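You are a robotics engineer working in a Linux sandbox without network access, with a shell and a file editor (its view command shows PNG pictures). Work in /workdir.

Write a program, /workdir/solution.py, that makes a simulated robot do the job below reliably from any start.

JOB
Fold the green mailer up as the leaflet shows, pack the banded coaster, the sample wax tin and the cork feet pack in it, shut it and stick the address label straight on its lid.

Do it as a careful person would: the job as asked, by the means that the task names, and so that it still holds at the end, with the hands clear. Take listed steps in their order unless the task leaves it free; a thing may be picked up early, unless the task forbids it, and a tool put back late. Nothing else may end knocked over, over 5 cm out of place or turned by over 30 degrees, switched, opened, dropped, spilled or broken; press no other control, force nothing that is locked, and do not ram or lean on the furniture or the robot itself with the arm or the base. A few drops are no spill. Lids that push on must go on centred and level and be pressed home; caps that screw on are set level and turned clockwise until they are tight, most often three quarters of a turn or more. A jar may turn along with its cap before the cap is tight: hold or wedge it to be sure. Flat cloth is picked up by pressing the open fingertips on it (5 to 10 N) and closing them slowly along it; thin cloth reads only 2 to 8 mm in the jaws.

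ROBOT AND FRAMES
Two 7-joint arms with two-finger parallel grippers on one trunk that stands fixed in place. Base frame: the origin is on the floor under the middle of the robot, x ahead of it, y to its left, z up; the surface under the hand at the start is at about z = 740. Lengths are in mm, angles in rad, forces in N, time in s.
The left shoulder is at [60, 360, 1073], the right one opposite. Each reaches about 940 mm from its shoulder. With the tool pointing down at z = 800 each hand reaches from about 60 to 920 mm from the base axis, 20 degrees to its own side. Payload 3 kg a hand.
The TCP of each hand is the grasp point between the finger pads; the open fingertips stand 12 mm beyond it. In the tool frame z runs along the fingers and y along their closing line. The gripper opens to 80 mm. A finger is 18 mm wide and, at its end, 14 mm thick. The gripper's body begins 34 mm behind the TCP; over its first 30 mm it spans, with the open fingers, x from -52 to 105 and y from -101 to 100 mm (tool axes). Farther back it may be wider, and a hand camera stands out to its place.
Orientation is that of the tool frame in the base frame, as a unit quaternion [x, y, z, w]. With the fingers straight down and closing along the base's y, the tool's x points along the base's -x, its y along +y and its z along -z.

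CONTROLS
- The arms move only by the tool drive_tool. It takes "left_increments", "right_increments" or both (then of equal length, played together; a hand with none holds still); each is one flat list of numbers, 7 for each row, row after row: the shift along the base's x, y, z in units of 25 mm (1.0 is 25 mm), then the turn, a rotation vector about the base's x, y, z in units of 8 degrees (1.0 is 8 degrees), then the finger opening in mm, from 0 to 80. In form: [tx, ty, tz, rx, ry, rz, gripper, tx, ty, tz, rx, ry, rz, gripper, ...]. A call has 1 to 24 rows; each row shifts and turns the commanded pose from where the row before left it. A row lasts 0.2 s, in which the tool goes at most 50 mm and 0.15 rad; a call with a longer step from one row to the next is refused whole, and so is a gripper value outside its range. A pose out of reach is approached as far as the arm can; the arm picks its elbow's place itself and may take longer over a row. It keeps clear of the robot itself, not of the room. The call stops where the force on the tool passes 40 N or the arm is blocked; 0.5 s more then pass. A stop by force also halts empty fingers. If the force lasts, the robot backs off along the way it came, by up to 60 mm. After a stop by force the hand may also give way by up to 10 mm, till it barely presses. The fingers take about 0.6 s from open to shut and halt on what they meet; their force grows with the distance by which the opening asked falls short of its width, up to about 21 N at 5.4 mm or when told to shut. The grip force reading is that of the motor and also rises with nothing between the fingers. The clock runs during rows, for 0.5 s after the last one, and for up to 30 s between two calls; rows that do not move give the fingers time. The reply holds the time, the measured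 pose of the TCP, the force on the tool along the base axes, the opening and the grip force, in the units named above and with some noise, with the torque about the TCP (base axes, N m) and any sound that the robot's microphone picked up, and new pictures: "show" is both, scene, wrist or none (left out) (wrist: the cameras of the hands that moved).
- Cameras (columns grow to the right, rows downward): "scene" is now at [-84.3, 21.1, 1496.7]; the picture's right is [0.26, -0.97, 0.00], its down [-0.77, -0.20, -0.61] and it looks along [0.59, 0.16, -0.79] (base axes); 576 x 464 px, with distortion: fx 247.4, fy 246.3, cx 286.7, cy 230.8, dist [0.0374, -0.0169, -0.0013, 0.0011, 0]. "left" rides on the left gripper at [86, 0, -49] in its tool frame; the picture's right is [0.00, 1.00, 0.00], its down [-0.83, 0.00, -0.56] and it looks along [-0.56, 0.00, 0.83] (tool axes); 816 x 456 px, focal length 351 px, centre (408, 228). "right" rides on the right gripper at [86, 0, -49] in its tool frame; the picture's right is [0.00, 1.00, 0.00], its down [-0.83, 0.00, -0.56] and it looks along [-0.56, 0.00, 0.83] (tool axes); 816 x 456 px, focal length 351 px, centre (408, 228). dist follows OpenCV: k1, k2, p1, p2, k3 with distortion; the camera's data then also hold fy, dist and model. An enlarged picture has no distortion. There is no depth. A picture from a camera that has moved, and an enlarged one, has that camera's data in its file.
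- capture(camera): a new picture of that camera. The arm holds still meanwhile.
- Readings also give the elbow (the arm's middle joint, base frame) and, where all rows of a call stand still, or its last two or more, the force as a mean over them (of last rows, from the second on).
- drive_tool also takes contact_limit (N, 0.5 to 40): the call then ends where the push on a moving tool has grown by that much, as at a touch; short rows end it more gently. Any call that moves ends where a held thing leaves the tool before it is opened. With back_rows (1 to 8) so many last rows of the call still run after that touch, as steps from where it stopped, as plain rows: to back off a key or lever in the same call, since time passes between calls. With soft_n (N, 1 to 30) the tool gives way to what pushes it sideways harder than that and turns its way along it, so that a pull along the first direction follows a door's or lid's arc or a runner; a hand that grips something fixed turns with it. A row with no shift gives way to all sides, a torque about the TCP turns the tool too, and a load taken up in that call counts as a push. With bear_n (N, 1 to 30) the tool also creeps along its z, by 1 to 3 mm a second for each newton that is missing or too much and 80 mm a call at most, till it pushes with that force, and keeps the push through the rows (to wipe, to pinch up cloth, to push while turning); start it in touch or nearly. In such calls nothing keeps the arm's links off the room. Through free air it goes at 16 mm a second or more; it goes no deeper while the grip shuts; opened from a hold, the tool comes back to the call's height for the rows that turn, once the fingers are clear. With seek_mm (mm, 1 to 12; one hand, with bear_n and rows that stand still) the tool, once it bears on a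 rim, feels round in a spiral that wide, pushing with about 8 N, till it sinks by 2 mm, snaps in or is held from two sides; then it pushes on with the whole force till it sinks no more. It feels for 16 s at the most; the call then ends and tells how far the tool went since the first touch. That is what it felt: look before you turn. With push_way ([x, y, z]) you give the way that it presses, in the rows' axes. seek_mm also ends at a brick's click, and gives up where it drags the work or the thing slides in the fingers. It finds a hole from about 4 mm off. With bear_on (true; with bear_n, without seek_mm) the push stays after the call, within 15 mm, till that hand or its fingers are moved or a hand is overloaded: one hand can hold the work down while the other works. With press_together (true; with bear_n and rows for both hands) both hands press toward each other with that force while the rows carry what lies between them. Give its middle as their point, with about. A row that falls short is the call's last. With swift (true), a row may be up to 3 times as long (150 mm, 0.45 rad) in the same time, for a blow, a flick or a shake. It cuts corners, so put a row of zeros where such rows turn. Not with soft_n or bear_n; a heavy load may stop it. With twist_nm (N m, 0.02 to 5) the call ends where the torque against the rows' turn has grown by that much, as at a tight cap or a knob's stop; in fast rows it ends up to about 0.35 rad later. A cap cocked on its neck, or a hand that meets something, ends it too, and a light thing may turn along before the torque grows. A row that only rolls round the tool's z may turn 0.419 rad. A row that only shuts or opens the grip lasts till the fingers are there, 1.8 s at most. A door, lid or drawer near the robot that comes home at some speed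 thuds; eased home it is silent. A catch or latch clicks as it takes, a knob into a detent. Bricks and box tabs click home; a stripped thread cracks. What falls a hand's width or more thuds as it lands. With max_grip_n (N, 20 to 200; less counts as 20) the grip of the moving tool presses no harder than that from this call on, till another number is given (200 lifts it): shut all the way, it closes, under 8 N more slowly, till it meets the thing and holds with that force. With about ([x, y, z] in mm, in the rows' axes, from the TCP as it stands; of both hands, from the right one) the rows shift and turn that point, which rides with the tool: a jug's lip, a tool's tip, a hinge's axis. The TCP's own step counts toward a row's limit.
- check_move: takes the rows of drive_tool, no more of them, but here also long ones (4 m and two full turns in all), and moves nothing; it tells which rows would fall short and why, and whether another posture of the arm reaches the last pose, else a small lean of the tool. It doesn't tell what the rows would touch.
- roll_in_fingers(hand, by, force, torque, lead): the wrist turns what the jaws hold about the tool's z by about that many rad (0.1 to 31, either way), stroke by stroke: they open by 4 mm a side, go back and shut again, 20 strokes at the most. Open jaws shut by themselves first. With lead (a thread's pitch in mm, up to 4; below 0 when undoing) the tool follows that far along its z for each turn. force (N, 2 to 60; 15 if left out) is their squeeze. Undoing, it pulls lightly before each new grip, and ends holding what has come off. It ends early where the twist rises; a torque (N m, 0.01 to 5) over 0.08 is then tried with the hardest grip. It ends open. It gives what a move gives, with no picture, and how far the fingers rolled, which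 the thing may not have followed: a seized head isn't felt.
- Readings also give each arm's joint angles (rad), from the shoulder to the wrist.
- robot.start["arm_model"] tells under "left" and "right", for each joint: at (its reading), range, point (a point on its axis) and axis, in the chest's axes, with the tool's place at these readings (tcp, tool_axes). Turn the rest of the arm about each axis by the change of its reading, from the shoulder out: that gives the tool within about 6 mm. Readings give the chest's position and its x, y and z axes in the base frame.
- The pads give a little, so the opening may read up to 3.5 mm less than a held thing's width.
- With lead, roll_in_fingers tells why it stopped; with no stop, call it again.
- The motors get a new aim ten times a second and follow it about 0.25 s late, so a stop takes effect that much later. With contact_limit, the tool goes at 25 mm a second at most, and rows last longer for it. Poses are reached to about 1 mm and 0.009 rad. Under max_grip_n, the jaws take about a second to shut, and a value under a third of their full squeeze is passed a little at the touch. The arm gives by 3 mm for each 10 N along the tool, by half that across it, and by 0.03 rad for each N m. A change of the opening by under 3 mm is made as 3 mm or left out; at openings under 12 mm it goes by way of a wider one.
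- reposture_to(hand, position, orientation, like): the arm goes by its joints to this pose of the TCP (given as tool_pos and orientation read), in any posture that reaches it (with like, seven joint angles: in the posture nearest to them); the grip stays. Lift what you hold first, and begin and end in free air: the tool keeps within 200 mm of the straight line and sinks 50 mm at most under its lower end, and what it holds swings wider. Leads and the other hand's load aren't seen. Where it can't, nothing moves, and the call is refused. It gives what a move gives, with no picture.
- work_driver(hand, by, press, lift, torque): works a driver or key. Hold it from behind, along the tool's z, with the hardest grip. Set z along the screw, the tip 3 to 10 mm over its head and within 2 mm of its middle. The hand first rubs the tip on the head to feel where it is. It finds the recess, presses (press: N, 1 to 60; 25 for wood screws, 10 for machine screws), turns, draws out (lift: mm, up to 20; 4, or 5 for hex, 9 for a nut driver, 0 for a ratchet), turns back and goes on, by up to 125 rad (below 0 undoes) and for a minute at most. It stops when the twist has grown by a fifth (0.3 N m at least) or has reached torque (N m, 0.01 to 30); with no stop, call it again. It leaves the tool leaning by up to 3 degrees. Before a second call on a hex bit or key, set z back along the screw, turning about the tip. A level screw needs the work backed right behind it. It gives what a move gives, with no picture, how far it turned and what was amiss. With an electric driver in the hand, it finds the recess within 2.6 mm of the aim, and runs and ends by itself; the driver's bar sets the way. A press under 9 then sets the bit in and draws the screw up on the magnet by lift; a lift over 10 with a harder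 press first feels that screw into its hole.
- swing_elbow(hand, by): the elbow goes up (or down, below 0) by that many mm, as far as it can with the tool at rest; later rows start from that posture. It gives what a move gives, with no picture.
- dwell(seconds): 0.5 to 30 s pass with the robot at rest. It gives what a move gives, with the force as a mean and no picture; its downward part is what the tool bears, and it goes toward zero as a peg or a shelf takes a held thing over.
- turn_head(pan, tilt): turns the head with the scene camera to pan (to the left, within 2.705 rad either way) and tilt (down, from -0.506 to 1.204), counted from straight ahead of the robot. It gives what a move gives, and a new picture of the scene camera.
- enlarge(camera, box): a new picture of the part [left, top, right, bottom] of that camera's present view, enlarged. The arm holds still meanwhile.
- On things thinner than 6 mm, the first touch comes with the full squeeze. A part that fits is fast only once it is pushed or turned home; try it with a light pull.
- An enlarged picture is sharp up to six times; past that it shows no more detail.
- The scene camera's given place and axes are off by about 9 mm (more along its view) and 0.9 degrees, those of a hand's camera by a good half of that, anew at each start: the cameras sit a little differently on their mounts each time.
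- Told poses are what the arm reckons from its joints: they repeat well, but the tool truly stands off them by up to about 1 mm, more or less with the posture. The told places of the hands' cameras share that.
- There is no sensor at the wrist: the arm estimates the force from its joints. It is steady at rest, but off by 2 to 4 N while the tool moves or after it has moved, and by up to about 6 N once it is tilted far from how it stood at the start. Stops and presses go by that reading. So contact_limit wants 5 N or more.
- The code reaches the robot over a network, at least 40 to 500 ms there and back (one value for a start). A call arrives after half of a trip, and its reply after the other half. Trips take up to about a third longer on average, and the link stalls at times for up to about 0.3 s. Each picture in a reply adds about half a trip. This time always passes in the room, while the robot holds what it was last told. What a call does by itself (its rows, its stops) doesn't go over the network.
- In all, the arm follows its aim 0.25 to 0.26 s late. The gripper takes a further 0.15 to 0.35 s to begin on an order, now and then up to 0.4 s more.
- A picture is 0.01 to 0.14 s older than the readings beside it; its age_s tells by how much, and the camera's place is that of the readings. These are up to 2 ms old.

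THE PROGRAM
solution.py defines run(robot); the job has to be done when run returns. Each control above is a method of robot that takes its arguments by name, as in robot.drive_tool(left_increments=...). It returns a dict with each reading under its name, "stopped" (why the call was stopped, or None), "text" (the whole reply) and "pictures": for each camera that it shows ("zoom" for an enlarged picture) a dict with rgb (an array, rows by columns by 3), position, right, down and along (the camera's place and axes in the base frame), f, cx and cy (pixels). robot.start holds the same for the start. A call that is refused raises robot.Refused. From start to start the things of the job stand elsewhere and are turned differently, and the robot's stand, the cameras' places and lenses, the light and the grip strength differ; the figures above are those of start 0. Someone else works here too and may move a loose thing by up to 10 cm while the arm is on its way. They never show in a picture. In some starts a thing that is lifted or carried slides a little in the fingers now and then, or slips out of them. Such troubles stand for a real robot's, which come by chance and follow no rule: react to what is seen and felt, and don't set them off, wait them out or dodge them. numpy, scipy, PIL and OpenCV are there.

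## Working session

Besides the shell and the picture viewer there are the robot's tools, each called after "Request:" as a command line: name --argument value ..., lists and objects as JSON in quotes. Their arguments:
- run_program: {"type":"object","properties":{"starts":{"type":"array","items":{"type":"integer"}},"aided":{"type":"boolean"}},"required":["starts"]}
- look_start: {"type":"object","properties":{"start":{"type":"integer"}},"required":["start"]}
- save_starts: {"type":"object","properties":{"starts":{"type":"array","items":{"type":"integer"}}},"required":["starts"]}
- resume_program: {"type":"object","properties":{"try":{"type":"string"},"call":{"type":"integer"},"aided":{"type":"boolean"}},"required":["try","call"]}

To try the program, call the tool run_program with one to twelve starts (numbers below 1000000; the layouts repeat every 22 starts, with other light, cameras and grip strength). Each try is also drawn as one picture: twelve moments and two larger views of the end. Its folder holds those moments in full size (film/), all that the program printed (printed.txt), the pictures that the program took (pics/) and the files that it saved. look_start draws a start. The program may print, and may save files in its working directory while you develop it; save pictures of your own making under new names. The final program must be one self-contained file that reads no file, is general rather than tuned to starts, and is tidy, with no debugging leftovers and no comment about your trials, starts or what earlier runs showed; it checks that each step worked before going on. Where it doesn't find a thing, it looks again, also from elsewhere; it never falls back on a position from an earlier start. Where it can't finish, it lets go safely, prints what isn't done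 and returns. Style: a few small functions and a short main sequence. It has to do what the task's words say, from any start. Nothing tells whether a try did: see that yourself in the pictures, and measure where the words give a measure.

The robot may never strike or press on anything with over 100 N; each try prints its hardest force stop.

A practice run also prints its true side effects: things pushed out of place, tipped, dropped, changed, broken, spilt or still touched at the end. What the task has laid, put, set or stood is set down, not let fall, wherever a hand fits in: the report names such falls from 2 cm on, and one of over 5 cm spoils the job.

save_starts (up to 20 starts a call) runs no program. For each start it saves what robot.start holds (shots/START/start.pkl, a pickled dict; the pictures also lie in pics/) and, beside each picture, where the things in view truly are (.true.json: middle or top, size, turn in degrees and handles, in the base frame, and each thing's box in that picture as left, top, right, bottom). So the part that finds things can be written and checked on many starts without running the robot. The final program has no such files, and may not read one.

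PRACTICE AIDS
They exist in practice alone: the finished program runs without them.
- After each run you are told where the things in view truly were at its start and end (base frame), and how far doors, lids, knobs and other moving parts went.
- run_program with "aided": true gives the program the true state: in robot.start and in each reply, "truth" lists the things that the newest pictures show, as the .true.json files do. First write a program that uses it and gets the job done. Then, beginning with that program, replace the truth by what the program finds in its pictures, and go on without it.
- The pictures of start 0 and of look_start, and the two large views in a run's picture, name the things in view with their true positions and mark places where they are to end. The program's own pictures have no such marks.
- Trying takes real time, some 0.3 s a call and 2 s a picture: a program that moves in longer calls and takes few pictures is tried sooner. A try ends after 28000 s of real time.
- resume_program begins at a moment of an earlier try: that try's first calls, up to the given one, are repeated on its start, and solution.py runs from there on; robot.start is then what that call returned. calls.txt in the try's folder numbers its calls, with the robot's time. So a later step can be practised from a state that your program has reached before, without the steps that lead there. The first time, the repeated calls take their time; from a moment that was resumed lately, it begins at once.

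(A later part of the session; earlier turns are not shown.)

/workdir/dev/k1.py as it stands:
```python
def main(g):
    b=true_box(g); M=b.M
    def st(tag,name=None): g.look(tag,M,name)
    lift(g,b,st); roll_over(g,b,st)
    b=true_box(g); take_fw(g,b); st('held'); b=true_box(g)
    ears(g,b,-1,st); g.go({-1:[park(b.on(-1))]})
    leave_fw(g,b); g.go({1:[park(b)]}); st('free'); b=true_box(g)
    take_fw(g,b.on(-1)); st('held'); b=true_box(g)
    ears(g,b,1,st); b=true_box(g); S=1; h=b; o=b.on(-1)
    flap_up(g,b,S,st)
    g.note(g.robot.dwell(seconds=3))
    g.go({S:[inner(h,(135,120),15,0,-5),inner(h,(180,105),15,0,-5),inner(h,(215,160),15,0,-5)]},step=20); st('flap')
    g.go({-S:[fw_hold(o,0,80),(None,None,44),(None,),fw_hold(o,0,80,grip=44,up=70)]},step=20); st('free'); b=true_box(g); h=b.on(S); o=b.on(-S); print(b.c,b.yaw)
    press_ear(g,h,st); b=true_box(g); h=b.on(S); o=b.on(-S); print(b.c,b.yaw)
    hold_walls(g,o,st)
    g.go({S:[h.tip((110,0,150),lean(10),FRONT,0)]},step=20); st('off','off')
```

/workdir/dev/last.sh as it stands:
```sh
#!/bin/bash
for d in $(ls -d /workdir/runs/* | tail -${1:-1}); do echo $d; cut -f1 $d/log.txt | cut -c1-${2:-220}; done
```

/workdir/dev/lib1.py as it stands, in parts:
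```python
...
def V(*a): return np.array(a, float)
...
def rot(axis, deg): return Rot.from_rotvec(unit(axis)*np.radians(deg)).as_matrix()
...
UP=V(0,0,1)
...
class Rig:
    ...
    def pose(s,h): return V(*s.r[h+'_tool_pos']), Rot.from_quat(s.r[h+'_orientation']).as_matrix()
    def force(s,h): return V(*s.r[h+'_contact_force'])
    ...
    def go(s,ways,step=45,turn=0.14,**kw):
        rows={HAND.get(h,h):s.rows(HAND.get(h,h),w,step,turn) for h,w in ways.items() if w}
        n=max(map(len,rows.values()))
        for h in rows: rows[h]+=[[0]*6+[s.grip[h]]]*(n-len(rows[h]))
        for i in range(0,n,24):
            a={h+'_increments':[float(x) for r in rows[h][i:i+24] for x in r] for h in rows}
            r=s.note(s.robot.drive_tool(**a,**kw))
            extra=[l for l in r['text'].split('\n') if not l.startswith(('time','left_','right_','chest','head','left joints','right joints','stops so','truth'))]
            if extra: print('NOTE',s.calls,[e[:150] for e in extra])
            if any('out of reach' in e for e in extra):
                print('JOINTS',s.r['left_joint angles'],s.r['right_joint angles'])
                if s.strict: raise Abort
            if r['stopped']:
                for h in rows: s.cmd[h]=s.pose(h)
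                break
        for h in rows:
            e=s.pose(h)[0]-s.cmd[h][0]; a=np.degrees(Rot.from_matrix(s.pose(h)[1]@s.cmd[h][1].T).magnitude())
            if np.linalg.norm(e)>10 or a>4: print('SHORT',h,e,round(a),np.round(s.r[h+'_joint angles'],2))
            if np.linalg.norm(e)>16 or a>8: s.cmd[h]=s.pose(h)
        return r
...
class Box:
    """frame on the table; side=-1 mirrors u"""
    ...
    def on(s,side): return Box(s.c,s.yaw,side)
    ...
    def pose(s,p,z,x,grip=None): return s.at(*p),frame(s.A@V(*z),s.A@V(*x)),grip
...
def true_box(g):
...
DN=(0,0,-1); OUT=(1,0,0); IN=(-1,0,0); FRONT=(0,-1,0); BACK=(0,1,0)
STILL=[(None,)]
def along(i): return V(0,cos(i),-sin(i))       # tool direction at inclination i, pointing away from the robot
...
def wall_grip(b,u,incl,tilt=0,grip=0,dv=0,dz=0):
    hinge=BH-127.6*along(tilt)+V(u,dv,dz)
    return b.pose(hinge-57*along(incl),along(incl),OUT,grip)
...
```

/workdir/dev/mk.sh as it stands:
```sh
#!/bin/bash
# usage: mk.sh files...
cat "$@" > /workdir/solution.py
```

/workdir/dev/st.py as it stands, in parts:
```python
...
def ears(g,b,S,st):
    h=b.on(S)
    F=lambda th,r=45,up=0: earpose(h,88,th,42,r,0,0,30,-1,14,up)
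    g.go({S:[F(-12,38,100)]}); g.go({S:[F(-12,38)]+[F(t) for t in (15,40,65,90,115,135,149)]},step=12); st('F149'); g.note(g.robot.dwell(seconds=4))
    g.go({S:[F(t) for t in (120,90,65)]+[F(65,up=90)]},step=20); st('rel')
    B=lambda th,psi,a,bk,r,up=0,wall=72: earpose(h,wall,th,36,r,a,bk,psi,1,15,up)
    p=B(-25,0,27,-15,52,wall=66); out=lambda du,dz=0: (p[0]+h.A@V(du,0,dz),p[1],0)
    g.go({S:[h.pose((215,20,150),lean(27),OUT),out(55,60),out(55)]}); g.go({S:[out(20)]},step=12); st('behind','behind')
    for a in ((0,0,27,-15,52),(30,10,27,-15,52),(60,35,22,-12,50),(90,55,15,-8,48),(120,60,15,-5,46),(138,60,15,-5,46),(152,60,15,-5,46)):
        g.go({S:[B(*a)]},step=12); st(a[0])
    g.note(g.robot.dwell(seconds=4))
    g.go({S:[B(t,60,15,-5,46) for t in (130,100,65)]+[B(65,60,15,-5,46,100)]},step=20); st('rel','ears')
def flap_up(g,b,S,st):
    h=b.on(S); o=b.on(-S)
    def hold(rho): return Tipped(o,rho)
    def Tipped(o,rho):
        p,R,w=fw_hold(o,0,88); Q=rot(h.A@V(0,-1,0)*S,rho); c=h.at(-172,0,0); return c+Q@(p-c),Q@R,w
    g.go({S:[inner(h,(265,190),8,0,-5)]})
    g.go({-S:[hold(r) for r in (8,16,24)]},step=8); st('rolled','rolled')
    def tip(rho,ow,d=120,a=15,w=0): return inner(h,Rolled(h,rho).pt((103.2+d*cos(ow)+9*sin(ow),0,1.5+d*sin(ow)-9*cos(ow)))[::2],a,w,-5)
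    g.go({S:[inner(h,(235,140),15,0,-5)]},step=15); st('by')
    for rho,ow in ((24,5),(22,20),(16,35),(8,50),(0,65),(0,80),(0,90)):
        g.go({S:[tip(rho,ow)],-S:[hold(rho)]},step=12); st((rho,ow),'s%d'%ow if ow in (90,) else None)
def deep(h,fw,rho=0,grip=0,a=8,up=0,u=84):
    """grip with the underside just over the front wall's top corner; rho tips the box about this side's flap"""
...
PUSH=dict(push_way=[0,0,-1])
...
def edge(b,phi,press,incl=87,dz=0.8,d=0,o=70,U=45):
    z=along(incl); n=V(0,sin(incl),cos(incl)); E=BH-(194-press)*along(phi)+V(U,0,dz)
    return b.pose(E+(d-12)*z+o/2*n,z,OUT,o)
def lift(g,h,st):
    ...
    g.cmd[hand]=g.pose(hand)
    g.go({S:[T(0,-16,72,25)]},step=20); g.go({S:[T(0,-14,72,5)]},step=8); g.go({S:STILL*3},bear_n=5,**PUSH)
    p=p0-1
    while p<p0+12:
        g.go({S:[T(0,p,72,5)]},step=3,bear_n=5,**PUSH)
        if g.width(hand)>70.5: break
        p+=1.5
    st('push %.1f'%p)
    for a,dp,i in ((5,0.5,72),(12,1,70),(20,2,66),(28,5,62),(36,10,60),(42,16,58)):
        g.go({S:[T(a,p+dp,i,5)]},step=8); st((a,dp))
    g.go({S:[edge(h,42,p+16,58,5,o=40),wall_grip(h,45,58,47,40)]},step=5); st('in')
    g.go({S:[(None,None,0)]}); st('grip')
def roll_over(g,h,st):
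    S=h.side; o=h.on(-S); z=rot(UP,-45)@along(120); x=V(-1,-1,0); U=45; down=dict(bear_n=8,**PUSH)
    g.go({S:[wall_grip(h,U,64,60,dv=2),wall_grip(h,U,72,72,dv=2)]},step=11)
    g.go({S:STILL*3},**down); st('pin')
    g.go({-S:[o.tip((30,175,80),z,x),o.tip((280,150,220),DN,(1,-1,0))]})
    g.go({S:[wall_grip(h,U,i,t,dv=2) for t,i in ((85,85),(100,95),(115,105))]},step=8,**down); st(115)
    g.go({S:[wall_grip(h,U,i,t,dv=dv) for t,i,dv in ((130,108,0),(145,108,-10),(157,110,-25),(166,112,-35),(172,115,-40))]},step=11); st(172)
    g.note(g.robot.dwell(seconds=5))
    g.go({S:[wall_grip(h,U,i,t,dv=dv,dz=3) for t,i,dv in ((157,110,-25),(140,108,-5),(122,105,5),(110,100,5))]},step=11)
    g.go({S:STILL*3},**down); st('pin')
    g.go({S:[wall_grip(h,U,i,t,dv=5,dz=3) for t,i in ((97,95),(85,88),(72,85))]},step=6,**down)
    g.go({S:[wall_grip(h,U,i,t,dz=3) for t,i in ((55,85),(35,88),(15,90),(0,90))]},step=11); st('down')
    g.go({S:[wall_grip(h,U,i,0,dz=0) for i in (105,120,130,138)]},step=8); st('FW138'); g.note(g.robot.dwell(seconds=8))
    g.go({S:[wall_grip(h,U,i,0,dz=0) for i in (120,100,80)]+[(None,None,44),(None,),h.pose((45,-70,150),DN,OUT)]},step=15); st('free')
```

```bash
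cd /workdir; dev/last.sh 2
```

```text
/workdir/runs/060_start1
home left [1.72, -0.76, -1.49, 2.33, -0.88, 1.1, -0.17] 0 [1.72, -0.71, -1.49, 2.33, -0.84, 1.07, -0.2]
home right [-0.42, 0.78, 1.48, 2.38, -1.07, 1.0, 0.37] 0 [-0.41, 0.74, 1.47, 2.39, -1.03, 0.96, 0.35]
#11 push 4.6 |  | [411, 85, 742] -99.0 0 L [-3.4 -5.1 26.1] 0.0 R [ 0.6 -9.1  4.9] 70.9 sw [46, 43] 
#18 top [70.9, 70.8, 71.1, 71.3, 71.5, 71.1] | BW=27 FW=11 L=2 | [421, 83, 774] -99.0 28 L [-2.5 -0.2 26.2] 0.0 R [ 2.7 -8.9  5.1] 71.1 sw [46, 41] 
#20 rel | BW=5 | [413, 84, 747] -99.0 5 L [-1.6 -0.1 26.4] 0.0 R [0.9 1.7 0.4] 70.0 sw [46, 41] 
#29 push 10.6 | BW=5 | [413, 84, 747] -99.0 5 L [-2.2 -0.1 26.7] 0.0 R [ 3.2 -7.5  2.6] 70.6 sw [46, 36] 
#31 (5, 0.5) | BW=9 | [414, 84, 752] -99.0 9 L [-2.2 -0.  26.5] 0.0 R [ 2.3 -6.6  1.5] 70.5 sw [46, 35] 
#33 (12, 1) | BW=13 L=2 | [415, 84, 761] -99.0 16 L [-1.5  0.8 25.2] 0.0 R [-2.5 -1.7  1.4] 70.2 sw [46, 32] 
#35 (20, 2) | BW=16 FW=1 L=6 | [418, 83, 772] -99.0 22 L [-1.8  0.2 26.3] 0.0 R [ 1.2 -2.6 -0.2] 70.1 sw [46, 29] 
#37 (28, 5) | BW=19 FW=2 L=9 | [421, 83, 781] -99.0 28 L [-1.8  0.2 26.4] 0.0 R [-0.6 -2.   0.6] 70.2 sw [46, 26] 
#39 (36, 10) | BW=30 FW=6 L=5 | [425, 82, 783] -99.0 35 L [-2.1  0.5 26.2] 0.0 R [ 3.1 -8.6  3.1] 70.6 sw [46, 24] 
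#41 (42, 16) | BW=31 FW=4 L=9 | [429, 81, 793] -99.0 40 L [-1.4  0.6 25.3] 0.0 R [ 2.1 -1.9  0.4] 70.1 sw [46, 23] 
#43 in | BW=27 FW=3 L=13 | [429, 81, 797] -99.0 39 L [-1.8  0.6 26. ] 0.0 R [ 0.9 -0.2  1.5] 40.2 sw [46, 23] 
#45 grip | BW=33 L=10 | [431, 81, 796] -99.0 42 L [-2.  -0.  26.8] 0.0 R [-0.7  0.4  1.9] 2.5 sw [46, 23] 
/workdir/runs/060_start10
home left [-1.02, 0.77, 1.48, 2.11, -0.87, 1.13, 0.42] 0 [-1.02, 0.72, 1.46, 2.12, -0.83, 1.09, 0.39]
home right [-0.99, 0.78, 1.49, 2.42, -1.08, 0.94, -0.63] 0 [-0.99, 0.75, 1.49, 2.42, -1.05, 0.91, -0.64]
#10 push 3.4 |  | [557, -48, 742] -72.0 0 L [-7.6 -8.6 27.3] 0.0 R [ 2.8 -5.6  6.9] 70.8 sw [49, 44] 
#17 top [70.8, 71.0, 71.3, 71.6, 71.6, 71.3] | BW=25 FW=11 L=3 | [566, -46, 775] -72.0 28 L [-3.9 -5.2 27.1] 0.0 R [ 3.3 -9.5  4.3] 71.3 sw [49, 43] 
#19 rel | BW=4 | [559, -48, 746] -72.0 4 L [-3.9 -4.8 27.5] 0.0 R [0.6 0.6 0.7] 69.9 sw [49, 42] 
#27 push 7.9 | BW=4 | [559, -48, 746] -72.0 4 L [-3.2 -4.2 26.7] 0.0 R [ 4.5 -9.6  5.1] 71.0 sw [49, 39] 
#29 (5, 0.5) | BW=8 | [560, -48, 751] -72.0 9 L [-3.3 -4.2 26.6] 0.0 R [ 1.5 -6.5  2. ] 70.8 sw [49, 38] 
#31 (12, 1) | BW=13 FW=1 L=2 | [561, -47, 760] -72.0 15 L [-3.  -4.1 26.4] 0.0 R [ 2.  -5.4  1.9] 70.8 sw [49, 36] 
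#33 (20, 2) | BW=16 FW=2 L=5 | [563, -47, 771] -72.0 21 L [-2.6 -4.1 26.5] 0.0 R [ 0.5 -2.6 -0.3] 70.2 sw [49, 35] 
#35 (28, 5) | BW=19 FW=3 L=9 | [567, -46, 781] -72.0 28 L [-2.8 -3.9 26.1] 0.0 R [ 2.7 -3.9  1.6] 70.5 sw [49, 33] 
#37 (36, 10) | BW=32 FW=7 L=4 | [570, -45, 782] -72.0 35 L [-3.1 -4.  26.5] 0.0 R [ 4.7 -8.6  5.1] 70.8 sw [49, 32] 
#39 (42, 16) | BW=39 FW=12 | [573, -44, 783] -72.0 40 L [-2.6 -3.3 25.8] 0.0 R [  4.4 -13.5  11.2] 70.8 sw [49, 31] 
#41 in | BW=32 FW=4 L=9 | [574, -43, 793] -72.0 40 L [-3.1 -4.  26.4] 0.0 R [ 2.2 -1.6  1.7] 40.0 sw [49, 32] 
#43 grip | BW=37 FW=13 L=7 | [577, -43, 794] -72.0 44 L [-3.1 -3.7 26.6] 0.0 R [ 0.1 -3.1  4.8] 2.6 sw [49, 32] 
```

```bash
cd /workdir; python3 - <<'EOF'
s=open('dev/st.py').read()
s=s.replace("""    for a,dp,i in ((5,0.5,72),(12,1,70),(20,2,66),(28,5,62),(36,10,60),(42,16,58)):
        g.go({S:[T(a,p+dp,i,5)]},step=8); st((a,dp))
    g.go({S:[edge(h,42,p+16,58,5,o=40),wall_grip(h,45,58,47,40)]},step=5); st('in')""","""    g.go({S:[T(a,p+dp,i,5) for a,dp,i in ((5,0.5,72),(12,1.5,70),(20,3,64),(28,5,58),(36,8,56),(42,12,56))]},step=8)
    g.go({S:[edge(h,42,p+12,56,5,o=40),wall_grip(h,45,58,47,40)]},step=5); st('in')""")
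s=s.replace("        g.go({S:[B(*a)]},step=12); st(a[0])\n","        g.go({S:[B(*a)]},step=12)\n    st('B152')\n")
s=s.replace("g.go({S:[tip(rho,ow)],-S:[hold(rho)]},step=12); st((rho,ow),'s%d'%ow if ow in (90,) else None)","g.go({S:[tip(rho,ow)],-S:[hold(rho)]},step=12)\n    st('flap90')")
open('dev/st.py','w').write(s)
EOF
dev/mk.sh dev/lib1.py dev/st.py dev/k1.py; python3 -c "exec(open('solution.py').read())"
```

```text
(no output)
```

Request:
run_program --starts '[1]' --aided true

```text
start 1: the program ran to its end; ended at 97 s after 63 calls; force stops 5, the hardest at 55 N; side effects: pk box front is still touched; pk box left front ear is still touched; picture: runs/061_start1/film.png
truly, at the start (base frame, mm): green mailer middle [410.0, 85.0, 741.0], turned -99.0 degrees; banded coaster middle [322.0, 318.0, 791.0], turned -90.0 degrees; green mailer inside top [414.0, 84.0, 743.0], turned -99.0 degrees; sample wax tin middle [341.0, 425.0, 748.0], turned -175.0 degrees; cork feet pack middle [503.0, 432.0, 748.0], turned 126.0 degrees; address label middle [426.0, -325.0, 815.0], turned -77.0 degrees; green mailer left inner wall middle [443.0, 292.0, 741.0], turned to 0.0 degrees (shut 90.0, open 0.0); green mailer left wall top middle [437.0, 257.0, 741.0], turned to 0.0 degrees (shut 90.0, open 0.0); coaster stand middle [322.0, 318.0, 748.0], turned -80.0 degrees; green mailer tuck flap middle [693.0, 40.0, 741.0], turned to -0.0 degrees (shut 90.0, open 0.0); green mailer right lid wing middle [584.0, -61.0, 741.0], turned to 0.0 degrees (shut 90.0, open 0.0); green mailer left outer wall middle [432.0, 220.0, 741.0], turned to 0.0 degrees (shut 90.0, open 0.0); green mailer lid middle [601.0, 55.0, 741.0], turned to -0.0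 degrees (shut 90.0, open 0.0); green mailer left front ear middle [335.0, 227.0, 741.0], turned to -0.0 degrees (shut 90.0, open 0.0); green mailer left back ear middle [525.0, 197.0, 741.0], turned to 0.0 degrees (shut 90.0, open 0.0); mailer leaflet middle [650.0, -335.0, 873.0], turned -94.0 degrees
truly, at the end (base frame, mm): green mailer middle [361.0, 70.0, 748.0], turned -103.0 degrees; banded coaster middle [319.0, 330.0, 791.0], turned -79.0 degrees; green mailer inside top [365.0, 69.0, 749.0], turned -103.0 degrees; cork feet pack middle [503.0, 432.0, 748.0], turned 126.0 degrees; address label middle [426.0, -325.0, 815.0], turned -77.0 degrees; green mailer left front ear middle [324.0, 213.0, 773.0], turned to -0.2 degrees (shut 90.0, open 0.0); green mailer front wall middle [294.0, 88.0, 781.0], turned to 81.5 degrees (shut 90.0, open 0.0); green mailer right front ear middle [264.0, -37.0, 786.0], turned to -0.1 degrees (shut 90.0, open 0.0); green mailer left outer wall middle [393.0, 203.0, 742.0], turned to 2.1 degrees (shut 90.0, open 0.0); green mailer right outer wall middle [329.0, -63.0, 755.0], turned to 0.4 degrees (shut 90.0, open 0.0); green mailer left wall top middle [401.0, 239.0, 742.0], turned to 11.9 degrees (shut 90.0, open 0.0); coaster stand middle [322.0, 318.0, 748.0], turned -79.0 degrees; green mailer left inner wall middle [409.0, 272.0, 755.0], turned to 10.0 degrees (shut 90.0, open 0.0); green mailer right wall top middle [320.0, -99.0, 757.0], turned to -0.0 degrees (shut 90.0, open 0.0); green mailer back wall middle [440.0, 53.0, 777.0], turned to 60.2 degrees (shut 90.0, open 0.0); green mailer right back ear middle [409.0, -72.0, 783.0], turned to 1.0 degrees (shut 90.0, open 0.0)
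truly, parts that move: green mailer left inner wall turns from 90 (shut) to 0 (open) degrees: 0 at the start, 0 to 10 on the way, 10 at the end; green mailer left wall top turns from 90 (shut) to 0 (open) degrees: 0 at the start, 0 to 11.9 on the way, 11.9 at the end; green mailer tuck flap turns from 90 (shut) to 0 (open) degrees: -0 at the start, -0 to 0.4 on the way, 0.4 at the end; green mailer right lid wing turns from 90 (shut) to 0 (open) degrees: 0 at the start, 0 to 0.4 on the way, 0.4 at the end; green mailer left outer wall turns from 90 (shut) to 0 (open) degrees: 0 at the start, -1.1 to 2.1 on the way, 2.1 at the end; green mailer lid turns from 90 (shut) to 0 (open) degrees: -0 at the start, -0.7 to 9.9 on the way, -0.7 at the end; green mailer left front ear turns from 90 (shut) to 0 (open) degrees: -0 at the start, -0.2 to -0 on the way, -0.2 at the end; green mailer left back ear turns from 90 (shut) to 0 (open) degrees: 0 at the start, 0 to 0.1 on the way, 0.1 at the end
```

```bash
cd /workdir; dev/last.sh 1
```

```text
/workdir/runs/061_start1
home left [1.72, -0.76, -1.49, 2.33, -0.88, 1.1, -0.17] 0 [1.72, -0.71, -1.49, 2.33, -0.84, 1.07, -0.2]
home right [-0.42, 0.78, 1.48, 2.38, -1.07, 1.0, 0.37] 0 [-0.41, 0.74, 1.47, 2.39, -1.03, 0.96, 0.35]
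#11 push 4.6 |  | [411, 84, 742] -99.0 0 L [-3.5 -6.8 25.6] 0.0 R [ 1.9 -8.6  4.6] 70.8 sw [46, 43] 
#18 top [70.7, 70.9, 71.1, 71.3, 71.4, 71.2] | BW=27 FW=11 L=2 | [421, 83, 774] -99.0 28 L [-1.8 -1.7 26. ] 0.0 R [ 2.2 -9.4  5.3] 71.2 sw [46, 41] 
#20 rel | BW=4 | [413, 84, 746] -99.0 4 L [-1.5 -1.2 26. ] 0.0 R [0.6 1.3 0.4] 70.0 sw [46, 41] 
#29 push 10.6 | BW=4 | [413, 84, 746] -99.0 4 L [-1.7 -1.3 26.3] 0.0 R [-0.  -6.4  4.2] 70.6 sw [46, 36] 
#32 in | BW=30 FW=4 L=10 | [429, 81, 794] -99.0 40 L [-1.6 -1.3 26.5] 0.0 R [0.7 2.  2.5] 40.5 sw [46, 22] 
#34 grip | BW=34 L=8 | [431, 81, 794] -99.0 42 L [-1.8 -1.2 26.2] 0.0 R [ 2.2 -2.   1.8] 2.4 sw [46, 22] 
#37 pin | BW=67 FW=2 L=2 | [455, 77, 804] -99.0 70 L [-1.6 -0.7 26. ] 0.0 R [ 0.9 -3.2  5.1] 2.3 sw [46, 27] 
SHORT left [  0.9  -0.4 -13. ] 0 [ 1.8 -0.8 -1.7  2.1 -0.9  1.1 -0.3]
#40 115 | BW=98 FW=7 | [521, 67, 805] -99.0 98 L [-0.9  0.5  0.5] 0.0 R [-0.3 -0.8  8.9] 2.3 sw [45, 48] 
NOTE 41 ['stopped in row 11 (right hand): the force on the tool passed its limit at 55 N (the readings are from after the stop); the commanded pose is now the m']
#42 172 | BW=137 FW=-28 L=1 ROW=-2 | [530, 65, 786] -99.0 138 L [ 0.5 -0.8 -0.2] 0.0 R [-0.4  1.4 12.1] 2.4 sw [45, 51] 
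NOTE 44 ['stopped in row 4 (right hand): the force on the tool passed its limit at 52 N (the readings are from after the stop); the commanded pose is now the me']
#46 pin | BW=136 FW=-27 L=1 ROW=-2 | [533, 64, 786] -99.0 137 L [ 0.2 -0.3 -0.4] 0.0 R [-0.1  1.8  6.7] 2.4 sw [45, 50] 
NOTE 49 ['stopped in row 3 (right hand): the force on the tool passed its limit at 48 N (the readings are from after the stop); the commanded pose is now the me']
#50 down | BW=91 FW=-7 LOW=-1 ROW=-1 | [425, 84, 805] -99.0 91 L [ 0.4 -1.3  0.9] 0.0 R [0.  0.6 3.9] 2.3 sw [45, 29] 
NOTE 51 ['stopped in row 3 (right hand): the force on the tool passed its limit at 52 N (the readings are from after the stop); the commanded pose is now the me']
#52 FW138 | BW=89 FW=-4 LOW=-1 ROW=-1 | [423, 85, 805] -99.0 89 L [-0.2 -0.3  0.9] 0.0 R [-0.3  0.5  2.9] 2.3 sw [45, 29] 
NOTE 54 ['stopped in row 3 (right hand): the force on the tool passed its limit at 49 N (the readings are from after the stop); the commanded pose is now the me']
#55 free | BW=88 FW=-1 LOW=-1 ROW=-1 | [419, 86, 805] -99.0 88 L [-0.3 -0.5  0. ] 0.0 R [1.3 0.2 7.4] 2.3 sw [45, 30] 
#59 held | BW=60 FW=70 RBE=1 ROW=2 | [365, 74, 751] -104.0 7 L [ 0.2  0.3 -0.5] 0.0 R [-1.7 -0.9  2.3] 5.8 sw [45, 28] 
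SHORT left [  0.6   0.3 -12.9] 0 [ 1.4 -0.7 -1.2  3.  -1.   0.8 -0.1]
NOTE 61 ['left hand out of reach, approached as far as the arm can: row 7 (row 7: joint 4 at its end (1 is at the shoulder); short by 8.0 mm and 0.0 rad)']
JOINTS [1.693, -0.094, -1.396, 3.03, -0.583, 0.147, -0.408] [-0.068, 0.642, 0.845, 2.471, -1.717, 0.278, 0.888]
#63 ABORT | BW=60 FW=82 LIW=10 LOW=2 LWT=12 RBE=1 | [361, 70, 748] -103.0 3 L [-6.8  1.3 25.7] 0.0 R [  2.8   1.3 -10.3] 4.4 sw [5, 28] 
```

```bash
cd /workdir; cut -f1 runs/040*/log.txt | cut -c1-170 | paste - - | sed 's/L \[[^]]*\] [0-9.]* //' | cut -c1-220; cat dev/h2.py | head -30; diff <(sed -n '/^def main/,$p' runs/040*/solution.py) <(sed -n '/^def main/,$p' dev/h1.py) | head
```

```text
#3 72 | BW=70 L=1 | [456, 77, 804] -99.0 72 R [-2.2 -4.5  4.2] 2.5	    back hinge [-0.1 64.8  3. ] 0 off [-0.9 -1.2  0.7]
#5 pin | BW=72 | [456, 77, 803] -99.0 72 R [-1.2 -5.   7.9] 2.5	    back hinge [-0.1 64.8  2. ] 0 off [-1.  -0.8 -0.1]
SHORT left [ -3.6   1.2 -12. ] 1 [ 0.1  0.1 -0.   2.2  0.   0.9 -0.1]	#7 H off | BW=62 FW=7 | [465, 75, 803] -99.0 65 R [ 0.4 -0.5  3.6] 2.4
    back hinge [ 0.3 81.   5. ] 0 off [-0.1  0.6 -3. ]	#9 (85, 85) | BW=74 FW=11 | [483, 73, 803] -99.0 74 R [-1.4 -3.8  9.3] 2.4
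    back hinge [ 0.1 89.1  2. ] 0 off [-0.9 -0.1 -4.4]	#11 (100, 95) | BW=89 FW=6 | [500, 70, 805] -99.0 89 R [ 1.6 -3.  10.4] 2.4
    back hinge [-0.1 90.1  1. ] 0 off [-1.   0.5  1.4]	#13 (115, 105) | BW=103 FW=3 | [516, 67, 804] -99.0 103 R [-1.6 -2.8  7.2] 2.5
    back hinge [ 0.9 90.3  2. ] 0 off [-0.6  0.1  8. ]	SHORT right [ 3.7 -0.3 15.5] 0 [ 0.4  0.6  0.2  1.7  0.1  1.1 -0.9]
#15 (130, 108) | BW=117 FW=-9 | [531, 65, 799] -99.0 117 R [ 1.8  4.8 18.4] 2.5	    back hinge [ 0.7 91.2  2. ] 0 off [-0.3  3.7 15.5]
SHORT right [ 1.9 -0.2 12. ] 1 [ 0.4  0.7  0.2  1.6  0.1  1.1 -0.9]	#18 (145, 108) | BW=137 FW=-28 ROW=-2 | [522, 65, 785] -99.0 138 R [ 1.4  0.4 14.6] 2.5
    back hinge [ 1.  63.9  2. ] 0 off [-0.1  1.9 12. ]	NOTE 19 ['stopped in row 3 (right hand): the force on the tool passed its limit at 44 N (the readings are from after the stop); the commanded pose is now the me']
#20 (157, 110) | BW=138 FW=-29 L=3 ROW=-2 | [529, 65, 786] -99.0 140 R [ 0.7 -0.4 10.3] 2.5	    back hinge [ 1.2 69.   5. ] 0 off [0. 0. 0.]
NOTE 21 ['stopped in row 4 (right hand): the force on the tool passed its limit at 52 N (the readings are from after the stop); the commanded pose is now the me']	#22 (166, 112) | BW=138 FW=-30 L=3 ROW=-2 | [535, 64, 786
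    back hinge [ 0.3 75.   6. ] 0 off [0. 0. 0.]	NOTE 23 ['stopped in row 4 (right hand): the force on the tool passed its limit at 44 N (the readings are from after the stop); the commanded pose is now the me']
#25 (172, 115) | BW=138 FW=-28 L=3 ROW=-2 | [540, 64, 786] -99.0 141 R [-0.2 -0.3 11.8] 2.5	    back hinge [-0.5 79.9  5. ] 0 off [0. 0. 0.]
#27 held | BW=138 FW=-28 L=3 ROW=-2 | [540, 64, 786] -99.0 141 R [ 0.  -0.2 12.1] 2.5	    back hinge [-0.5 79.9  5. ] 0 off [ 0.  -0.1  0. ]
NOTE 28 ['stopped in row 4 (right hand): the force on the tool passed its limit at 50 N (the readings are from after the stop); the commanded pose is now the me']	#29 (157, 110) | BW=137 FW=-27 ROW=-2 | [541, 63, 786] -9
    back hinge [-0.1 84.   2. ] 0 off [0. 0. 0.]	#31 (140, 108) | BW=137 FW=-28 ROW=-2 | [522, 66, 785] -99.0 137 R [-0.2  2.8 12. ] 2.5
    back hinge [ 1.  63.9  2. ] 0 off [-0.3  2.   1. ]	#33 (122, 105) | BW=122 FW=-17 ROW=-1 | [511, 67, 796] -99.0 122 R [-1.3 -0.5  1.1] 2.5
    back hinge [ 1.7 66.1  2. ] 0 off [-0.2 -1.3 -3.3]	#35 (110, 100) | BW=111 FW=-11 ROW=-1 | [499, 69, 802] -99.0 111 R [-1.5  1.4  2.1] 2.4
    back hinge [ 1.8 65.1  2. ] 0 off [ 0.2 -0.9 -4. ]	#37 pin | BW=112 FW=-12 ROW=-1 | [500, 69, 801] -99.0 112 R [0.1 2.3 4.9] 2.4
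    back hinge [ 0.9 64.9  2. ] 0 off [-0.   0.3 -4.6]	#39 (97, 95) | BW=100 FW=-5 LOW=-1 ROW=-1 | [486, 72, 805] -99.0 100 R [2.  2.8 9.6] 2.4
    back hinge [ 1.  63.9  1. ] 0 off [-0.4  0.2 -4.5]	#41 (85, 88) | BW=88 FW=-1 LOW=-1 ROW=-1 | [472, 74, 805] -99.0 88 R [-0.6  1.2  5.3] 2.4
    back hinge [ 0.  63.8  1. ] 0 off [-0.6  0.1 -3.2]	#43 (72, 85) | BW=75 FW=9 | [457, 77, 804] -99.0 75 R [-1.5 -0.3  4.5] 2.4
    back hinge [ 0.3 61.8  2. ] 0 off [-1.  -1.  -1.5]	#46 55 | BW=63 FW=26 | [438, 79, 796] -99.0 57 R [-1.8  3.   5.3] 2.4
    back hinge [ 0.3 61.8  2. ] 0 off [-0.8 -0.8 -1.1]	#48 35 | BW=63 FW=51 | [424, 82, 779] -99.0 35 R [-0.9  1.5  4.7] 2.5
    back hinge [ 1.  63.9  2. ] 0 off [-0.6 -0.6 -2.5]	#50 15 | BW=63 FW=73 | [415, 83, 759] -99.0 16 R [1.  0.3 5.3] 2.5
    back hinge [ 0.  63.8  2. ] 0 off [-0.8 -1.2 -2.3]	#53 0 | BW=63 FW=88 | [412, 83, 742] -99.0 0 R [ 0.3 -0.5  2.7] 2.5
    back hinge [ 0.9 64.9  1. ] 0 off [-0.4 -1.  -3.2]	
FH=V(0,-63.8,1.45); BH=V(0,63.8,1.45)
def wall_grip(b,u,incl,tilt=0,grip=0,dv=0,dz=0):
    hinge=BH-127.6*along(tilt)+V(u,dv,dz)
    return b.pose(hinge-57*along(incl),along(incl),OUT,grip)
def main(g):
    b=Box((412,84),-99); S=1; H=-1; M=b.M; U=45
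    def st(tag,name=None):
        g.look(tag,M,name); t=g.things.get('back wall'); print('    back hinge',M.T@(V(*t['pivot'])-b.c),g.n-t['t'],'off',M.T@(g.pose('right')[0]-g.cmd['right'][0]),g.r['time'])
    down=dict(bear_n=8,push_way=[0,0,-1])
    for hold in (1,2,4):
        g.go({S:[wall_grip(b,U,115,137,dv=0,dz=-1)]},step=11); st('deep')
        for k in range(hold): g.note(g.robot.dwell(seconds=30))
        st('held')
        g.go({S:[wall_grip(b,U,i,t,dv=0,dz=-1) for t,i in ((122,105),(110,100),(97,95),(85,88),(72,85),(55,85),(35,88),(15,90),(0,90))]},step=11); st('flat')
        g.go({S:[wall_grip(b,U,i,t,dv=0,dz=-1) for t,i in ((122,105),(110,100),(97,95),(85,88),(72,85),(55,85),(35,88),(15,90))[::-1]]},step=11); st('up')
```

```bash
cd /workdir; python3 - <<'EOF'
s=open('dev/st.py').read()
a=s.index("def roll_over(")
s=s[:a]+'''def roll_over(g,h,st):
    S=h.side; o=h.on(-S); z=rot(UP,-45)@along(120); x=V(-1,-1,0); U=45; down=dict(bear_n=8,**PUSH)
    W=lambda t,i,dv=0,dz=0: wall_grip(h,U,i,t,dv=dv,dz=dz)
    g.go({S:[W(60,66,2),W(75,78,2),W(86,88,2)]},step=11)
    g.go({S:STILL*3},**down); st('pin')
    g.go({-S:[o.tip((30,175,80),z,x),o.tip((280,150,220),DN,(1,-1,0))]}); st('off')
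    g.go({S:[W(100,102,5),W(112,114,10)]},step=8,**down); st(112)
    g.go({S:[W(122,115,-5),W(131,115,-25)]},step=11); st(131)
    g.go({S:STILL*20},bear_n=10,**PUSH); st('limit'); g.cmd[HAND[S]]=g.pose(HAND[S])
    g.go({S:[W(122,112,-15),W(105,100,0,3),W(90,85,0,4),W(75,78,0,3)]},step=11); st(75)
    g.go({S:[W(55,80),W(35,85),W(15,90),W(0,90)]},step=11); st('down')
    g.go({S:[W(0,105),W(0,120)]+STILL*15},step=8); st('FW120')
    g.go({S:[W(0,100),W(0,78),(None,None,44),(None,),h.pose((45,-70,150),DN,OUT)]},step=15); st('free')
'''
open('dev/st.py','w').write(s)
s=open('dev/lib1.py').read()
s=s.replace("            if np.linalg.norm(e)>16 or a>8: s.cmd[h]=s.pose(h)","            if np.linalg.norm(e)>16 or a>8 or (np.linalg.norm(e)>3 and np.linalg.norm(s.force(h))<6): s.cmd[h]=s.pose(h)")
s=s.replace("            if r['stopped']:\n","            if r['stopped']:\n                if s.strict and 'contact_limit' not in kw: raise Abort\n")
open('dev/lib1.py','w').write(s)
s=open('dev/k1.py').read()
s=s.replace("b=true_box(g); M=b.M","b=Box((410,85),-99); M=b.M").replace("lift(g,b,st); roll_over","roll_over")
open('dev/k2.py','w').write(s)
EOF
dev/mk.sh dev/lib1.py dev/st.py dev/k2.py; python3 -c "exec(open('solution.py').read())"; sed -n 30,36p runs/061*/calls.txt
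```

```text
30 40.8 s drive_tool
31 42.2 s drive_tool
32 42.3 s capture
33 43.5 s drive_tool
34 43.6 s capture
35 45.9 s drive_tool
36 47.0 s drive_tool
```

Request:
resume_program --try "061_start1" --call 33 --aided true

```text
start 1: the program ran to its end; ended at 57 s after 11 calls; force stops 1, the hardest at 44 N; side effects: pk box front is still touched; picture: runs/062_start1/film.png
truly, at the start (base frame, mm): green mailer middle [410.0, 85.0, 741.0], turned -99.0 degrees; banded coaster middle [322.0, 318.0, 791.0], turned -90.0 degrees; green mailer inside top [414.0, 84.0, 743.0], turned -99.0 degrees; sample wax tin middle [341.0, 425.0, 748.0], turned -175.0 degrees; cork feet pack middle [503.0, 432.0, 748.0], turned 126.0 degrees; address label middle [426.0, -325.0, 815.0], turned -77.0 degrees; green mailer left inner wall middle [443.0, 292.0, 741.0], turned to 0.0 degrees (shut 90.0, open 0.0); green mailer left wall top middle [437.0, 257.0, 741.0], turned to 0.0 degrees (shut 90.0, open 0.0); coaster stand middle [322.0, 318.0, 748.0], turned -80.0 degrees; green mailer tuck flap middle [693.0, 40.0, 741.0], turned to -0.0 degrees (shut 90.0, open 0.0); green mailer right lid wing middle [584.0, -61.0, 741.0], turned to 0.0 degrees (shut 90.0, open 0.0); green mailer left outer wall middle [432.0, 220.0, 741.0], turned to 0.0 degrees (shut 90.0, open 0.0); green mailer lid middle [601.0, 55.0, 741.0], turned to -0.0 degrees (shut 90.0, open 0.0); green mailer left front ear middle [335.0, 227.0, 741.0], turned to -0.0 degrees (shut 90.0, open 0.0); green mailer left back ear middle [525.0, 197.0, 741.0], turned to 0.0 degrees (shut 90.0, open 0.0); mailer leaflet middle [650.0, -335.0, 873.0], turned -94.0 degrees
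truly, at the end (base frame, mm): green mailer middle [520.0, 68.0, 801.0], turned -99.0 degrees; banded coaster middle [322.0, 318.0, 791.0], turned -90.0 degrees; green mailer inside top [520.0, 68.0, 797.0], turned -99.0 degrees; sample wax tin middle [341.0, 425.0, 748.0], turned -175.0 degrees; cork feet pack middle [503.0, 432.0, 748.0], turned 126.0 degrees; address label middle [426.0, -325.0, 815.0], turned -77.0 degrees; green mailer front wall middle [557.0, 62.0, 891.0], turned to 2.7 degrees (shut 90.0, open 0.0); green mailer right front ear middle [537.0, -65.0, 890.0], turned to -0.0 degrees (shut 90.0, open 0.0); green mailer right outer wall middle [499.0, -68.0, 801.0], turned to -0.2 degrees (shut 90.0, open 0.0); green mailer left front ear middle [577.0, 189.0, 890.0], turned to -0.0 degrees (shut 90.0, open 0.0); green mailer right wall top middle [493.0, -104.0, 801.0], turned to -0.0 degrees (shut 90.0, open 0.0); green mailer back wall middle [530.0, 66.0, 742.0], turned to 111.7 degrees (shut 90.0, open 0.0); green mailer left inner wall middle [552.0, 275.0, 801.0], turned to -0.0 degrees (shut 90.0, open 0.0); green mailer lid middle [624.0, 51.0, 741.0], turned to 0.3 degrees (shut 90.0, open 0.0); green mailer right back ear middle [508.0, -61.0, 742.0], turned to 0.1 degrees (shut 90.0, open 0.0); green mailer right lid wing middle [607.0, -64.0, 742.0], turned to 0.4 degrees (shut 90.0, open 0.0)
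truly, parts that move: green mailer left inner wall turns from 90 (shut) to 0 (open) degrees: 0 at the start, 0 to 0 on the way, -0 at the end; green mailer left wall top turns from 90 (shut) to 0 (open) degrees: 0 at the start, 0 to 0 on the way, -0 at the end; green mailer tuck flap turns from 90 (shut) to 0 (open) degrees: -0 at the start, -0 to -0 on the way, 0 at the end; green mailer right lid wing turns from 90 (shut) to 0 (open) degrees: 0 at the start, 0 to 0.4 on the way, 0.4 at the end; green mailer left outer wall turns from 90 (shut) to 0 (open) degrees: 0 at the start, -0.1 to 0 on the way, -0.1 at the end; green mailer lid turns from 90 (shut) to 0 (open) degrees: -0 at the start, -0 to 9.9 on the way, 0.3 at the end; green mailer left front ear turns from 90 (shut) to 0 (open) degrees: -0 at the start, -0 to -0 on the way, -0 at the end; green mailer left back ear turns from 90 (shut) to 0 (open) degrees: 0 at the start, 0 to 0.1 on the way, 0.1 at the end
```

```bash
cd /workdir; dev/last.sh 1
```

```text
/workdir/runs/062_start1
#4 pin | BW=80 FW=3 L=4 | [471, 75, 810] -99.0 85 L [-1.8 -0.9 26. ] 0.0 R [ 1.2 -2.9  6.3] 2.3 sw [46, 39] 
SHORT left [ -3.6   0.2 -11.6] 1 [ 1.8 -0.8 -1.7  2.2 -0.9  1.1 -0.3]
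#6 off | BW=76 FW=7 | [477, 74, 810] -99.0 81 L [-0.4  1.1 -0.5] 0.0 R [-0.2 -1.2  2.3] 2.3 sw [44, 39] 
#8 112 | BW=108 FW=6 | [514, 68, 803] -99.0 108 L [0.9 0.5 0.4] 0.0 R [-0.7 -1.8  3.8] 2.3 sw [44, 52] 
NOTE 9 ['stopped in row 4 (right hand): the force on the tool passed its limit at 44 N (the readings are from after the stop); the commanded pose is now the me']
#11 ABORT | BW=112 FW=3 | [520, 68, 801] -99.0 112 L [ 0.3 -0.3  0.7] 0.0 R [0.  0.9 5.7] 2.3 sw [44, 52] 
```

```bash
cd /workdir; python3 - <<'EOF'
s=open('dev/st.py').read()
a=s.index("def roll_over(")
s=s[:a]+'''def roll_over(g,h,st):
    S=h.side; o=h.on(-S); z=rot(UP,-45)@along(120); x=V(-1,-1,0); U=45; down=dict(bear_n=10,**PUSH)
    W=lambda t,i,dv=0,dz=0: wall_grip(h,U,i,t,dv=dv,dz=dz)
    g.go({S:[W(60,66,2),W(75,80,2)]},step=11)
    g.go({-S:[o.tip((30,175,80),z,x),o.tip((280,150,220),DN,(1,-1,0))]}); st('off')
    g.go({S:[W(90,97,-35,0)]},step=11)
    g.go({S:STILL*8},**down); st('pin')
    g.go({S:[W(100,103,-35),W(112,110,-35),W(124,114,-35),W(133,115,-35)]},step=6,**down); st(133)
    g.go({S:STILL*20},**down); st('limit'); g.cmd[HAND[S]]=g.pose(HAND[S])
    g.go({S:[W(122,112,-35,3),W(105,100,-30,6),W(90,85,-15,8),W(75,78,0,6)]},step=11); st(75)
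    g.go({S:[W(55,80,0,3),W(35,85,0,2),W(15,90,0,1),W(0,90)]},step=11); st('down')
    g.go({S:[W(0,105),W(0,120)]+STILL*15},step=8); st('FW120')
    g.go({S:[W(0,100),W(0,78),(None,None,44),(None,),h.pose((45,-70,150),DN,OUT)]},step=15); st('free')
'''
open('dev/st.py','w').write(s)
EOF
dev/mk.sh dev/lib1.py dev/st.py dev/k2.py
```

```text
(no output)
```

Request:
resume_program --try "061_start1" --call 33 --aided true

```text
start 1: the program ran to its end; ended at 92 s after 27 calls; force stops 0; side effects: pk box front is still touched; pk box left front ear is still touched; picture: runs/063_start1/film.png
truly, at the start (base frame, mm): green mailer middle [410.0, 85.0, 741.0], turned -99.0 degrees; banded coaster middle [322.0, 318.0, 791.0], turned -90.0 degrees; green mailer inside top [414.0, 84.0, 743.0], turned -99.0 degrees; sample wax tin middle [341.0, 425.0, 748.0], turned -175.0 degrees; cork feet pack middle [503.0, 432.0, 748.0], turned 126.0 degrees; address label middle [426.0, -325.0, 815.0], turned -77.0 degrees; green mailer left inner wall middle [443.0, 292.0, 741.0], turned to 0.0 degrees (shut 90.0, open 0.0); green mailer left wall top middle [437.0, 257.0, 741.0], turned to 0.0 degrees (shut 90.0, open 0.0); coaster stand middle [322.0, 318.0, 748.0], turned -80.0 degrees; green mailer tuck flap middle [693.0, 40.0, 741.0], turned to -0.0 degrees (shut 90.0, open 0.0); green mailer right lid wing middle [584.0, -61.0, 741.0], turned to 0.0 degrees (shut 90.0, open 0.0); green mailer left outer wall middle [432.0, 220.0, 741.0], turned to 0.0 degrees (shut 90.0, open 0.0); green mailer lid middle [601.0, 55.0, 741.0], turned to -0.0 degrees (shut 90.0, open 0.0); green mailer left front ear middle [335.0, 227.0, 741.0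], turned to -0.0 degrees (shut 90.0, open 0.0); green mailer left back ear middle [525.0, 197.0, 741.0], turned to 0.0 degrees (shut 90.0, open 0.0); mailer leaflet middle [650.0, -335.0, 873.0], turned -94.0 degrees
truly, at the end (base frame, mm): green mailer middle [349.0, 72.0, 748.0], turned -99.0 degrees; banded coaster middle [318.0, 333.0, 791.0], turned -77.0 degrees; green mailer inside top [353.0, 71.0, 749.0], turned -99.0 degrees; sample wax tin middle [341.0, 425.0, 748.0], turned -175.0 degrees; cork feet pack middle [503.0, 432.0, 748.0], turned 126.0 degrees; address label middle [426.0, -325.0, 815.0], turned -77.0 degrees; green mailer left front ear middle [318.0, 159.0, 787.0], turned to 130.9 degrees (shut 90.0, open 0.0); green mailer front wall middle [284.0, 82.0, 787.0], turned to 82.1 degrees (shut 90.0, open 0.0); green mailer left outer wall middle [370.0, 207.0, 749.0], turned to 2.1 degrees (shut 90.0, open 0.0); green mailer right front ear middle [264.0, -45.0, 786.0], turned to -0.5 degrees (shut 90.0, open 0.0); green mailer left wall top middle [376.0, 244.0, 750.0], turned to 2.0 degrees (shut 90.0, open 0.0); green mailer left back ear middle [454.0, 186.0, 765.0], turned to 0.1 degrees (shut 90.0, open 0.0); green mailer right outer wall middle [327.0, -63.0, 748.0], turned to 0.5 degrees (shut 90.0, open 0.0); green mailer left inner wall middle [382.0, 279.0, 754.0], turned to 1.7 degrees (shut 90.0, open 0.0); green mailer back wall middle [435.0, 58.0, 766.0], turned to 51.4 degrees (shut 90.0, open 0.0); green mailer right wall top middle [322.0, -100.0, 748.0], turned to 0.9 degrees (shut 90.0, open 0.0)
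truly, parts that move: green mailer left inner wall turns from 90 (shut) to 0 (open) degrees: 0 at the start, 0 to 1.8 on the way, 1.7 at the end; green mailer left wall top turns from 90 (shut) to 0 (open) degrees: 0 at the start, 0 to 2.8 on the way, 2 at the end; green mailer tuck flap turns from 90 (shut) to 0 (open) degrees: -0 at the start, -0 to -0 on the way, 0 at the end; green mailer right lid wing turns from 90 (shut) to 0 (open) degrees: 0 at the start, 0 to 0.4 on the way, 0.3 at the end; green mailer left outer wall turns from 90 (shut) to 0 (open) degrees: 0 at the start, -0.1 to 2.1 on the way, 2.1 at the end; green mailer lid turns from 90 (shut) to 0 (open) degrees: -0 at the start, -0.5 to 8.4 on the way, -0.5 at the end; green mailer left front ear turns from 90 (shut) to 0 (open) degrees: -0 at the start, -0.4 to 131 on the way, 130.9 at the end; green mailer left back ear turns from 90 (shut) to 0 (open) degrees: 0 at the start, 0 to 0.1 on the way, 0.1 at the end
```

```bash
cd /workdir; dev/last.sh 1
```

```text
/workdir/runs/063_start1
SHORT left [ -3.4   0.3 -11. ] 1 [ 1.8 -0.8 -1.7  2.2 -0.9  1.1 -0.3]
#4 off | BW=62 FW=10 | [465, 75, 811] -99.0 69 L [ 1.2 -0.5  0.3] 0.0 R [0.3 0.9 2.5] 2.3 sw [44, 32] 
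#7 pin | BW=76 FW=20 | [455, 77, 804] -99.0 77 L [-0.1  0.3 -0.1] 0.0 R [-0.2 -0.7  4.6] 2.4 sw [44, 42] 
SHORT right [ 0.2  0.  15.4] 0 [-0.3  1.   1.2  1.6 -0.6  1.4 -0.4]
#9 133 | BW=116 FW=-1 | [498, 70, 799] -99.0 117 L [-0.5  0.6  0.4] 0.0 R [ 1.4 -1.5 10.8] 2.4 sw [44, 52] 
SHORT right [ 0.4  0.  15.3] 0 [-0.3  1.   1.2  1.6 -0.6  1.4 -0.4]
#11 limit | BW=116 FW=-1 | [498, 70, 799] -99.0 117 L [-0.5  0.5  0.6] 0.0 R [ 0.8 -1.2 10.2] 2.4 sw [44, 52] 
#13 75 | BW=68 FW=6 | [458, 77, 814] -99.0 72 L [-0.6  0.4 -0.4] 0.0 R [-0.1  1.9  1.6] 2.3 sw [44, 28] 
#15 down | BW=53 FW=87 | [411, 84, 744] -99.0 3 L [ 0.3 -0.2 -1.4] 0.0 R [0.2 1.4 3.8] 2.2 sw [44, 35] 
#17 FW120 | BW=53 FW=118 | [413, 84, 744] -99.0 2 L [ 0.2 -1.1 -0.1] 0.0 R [-0.6  0.5  3.4] 2.2 sw [44, 55] 
#19 free | BW=53 FW=60 | [378, 90, 793] -99.0 53 L [ 0.2 -0.3  0. ] 0.0 R [-1.  -0.4  0.2] 44.3 sw [44, 32] 
#23 held | BW=51 FW=82 LOW=2 RIW=1 RWT=1 | [349, 72, 748] -99.0 6 L [-0.8 -0.7  0.4] 0.0 R [-0.5  0.9  2.6] 2.6 sw [44, 29] 
NOTE 25 ['left hand out of reach, approached as far as the arm can: row 20 (row 20: the arm would meet the other arm; short by 5.0 mm and 0.0 rad)']
JOINTS [2.269, 0.97, -1.309, 2.731, 1.531, 0.932, -1.566] [-0.122, 0.66, 0.892, 2.48, -1.864, 0.276, 0.995]
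#27 ABORT | BW=51 FW=82 LIW=2 LOW=2 LWT=2 RIW=1 RWT=1 | [348, 72, 748] -99.0 6 L [-0.8  0.9  1.1] 0.0 R [-0.5 -1.7  0.1] 2.6 sw [-55, 29] 
```

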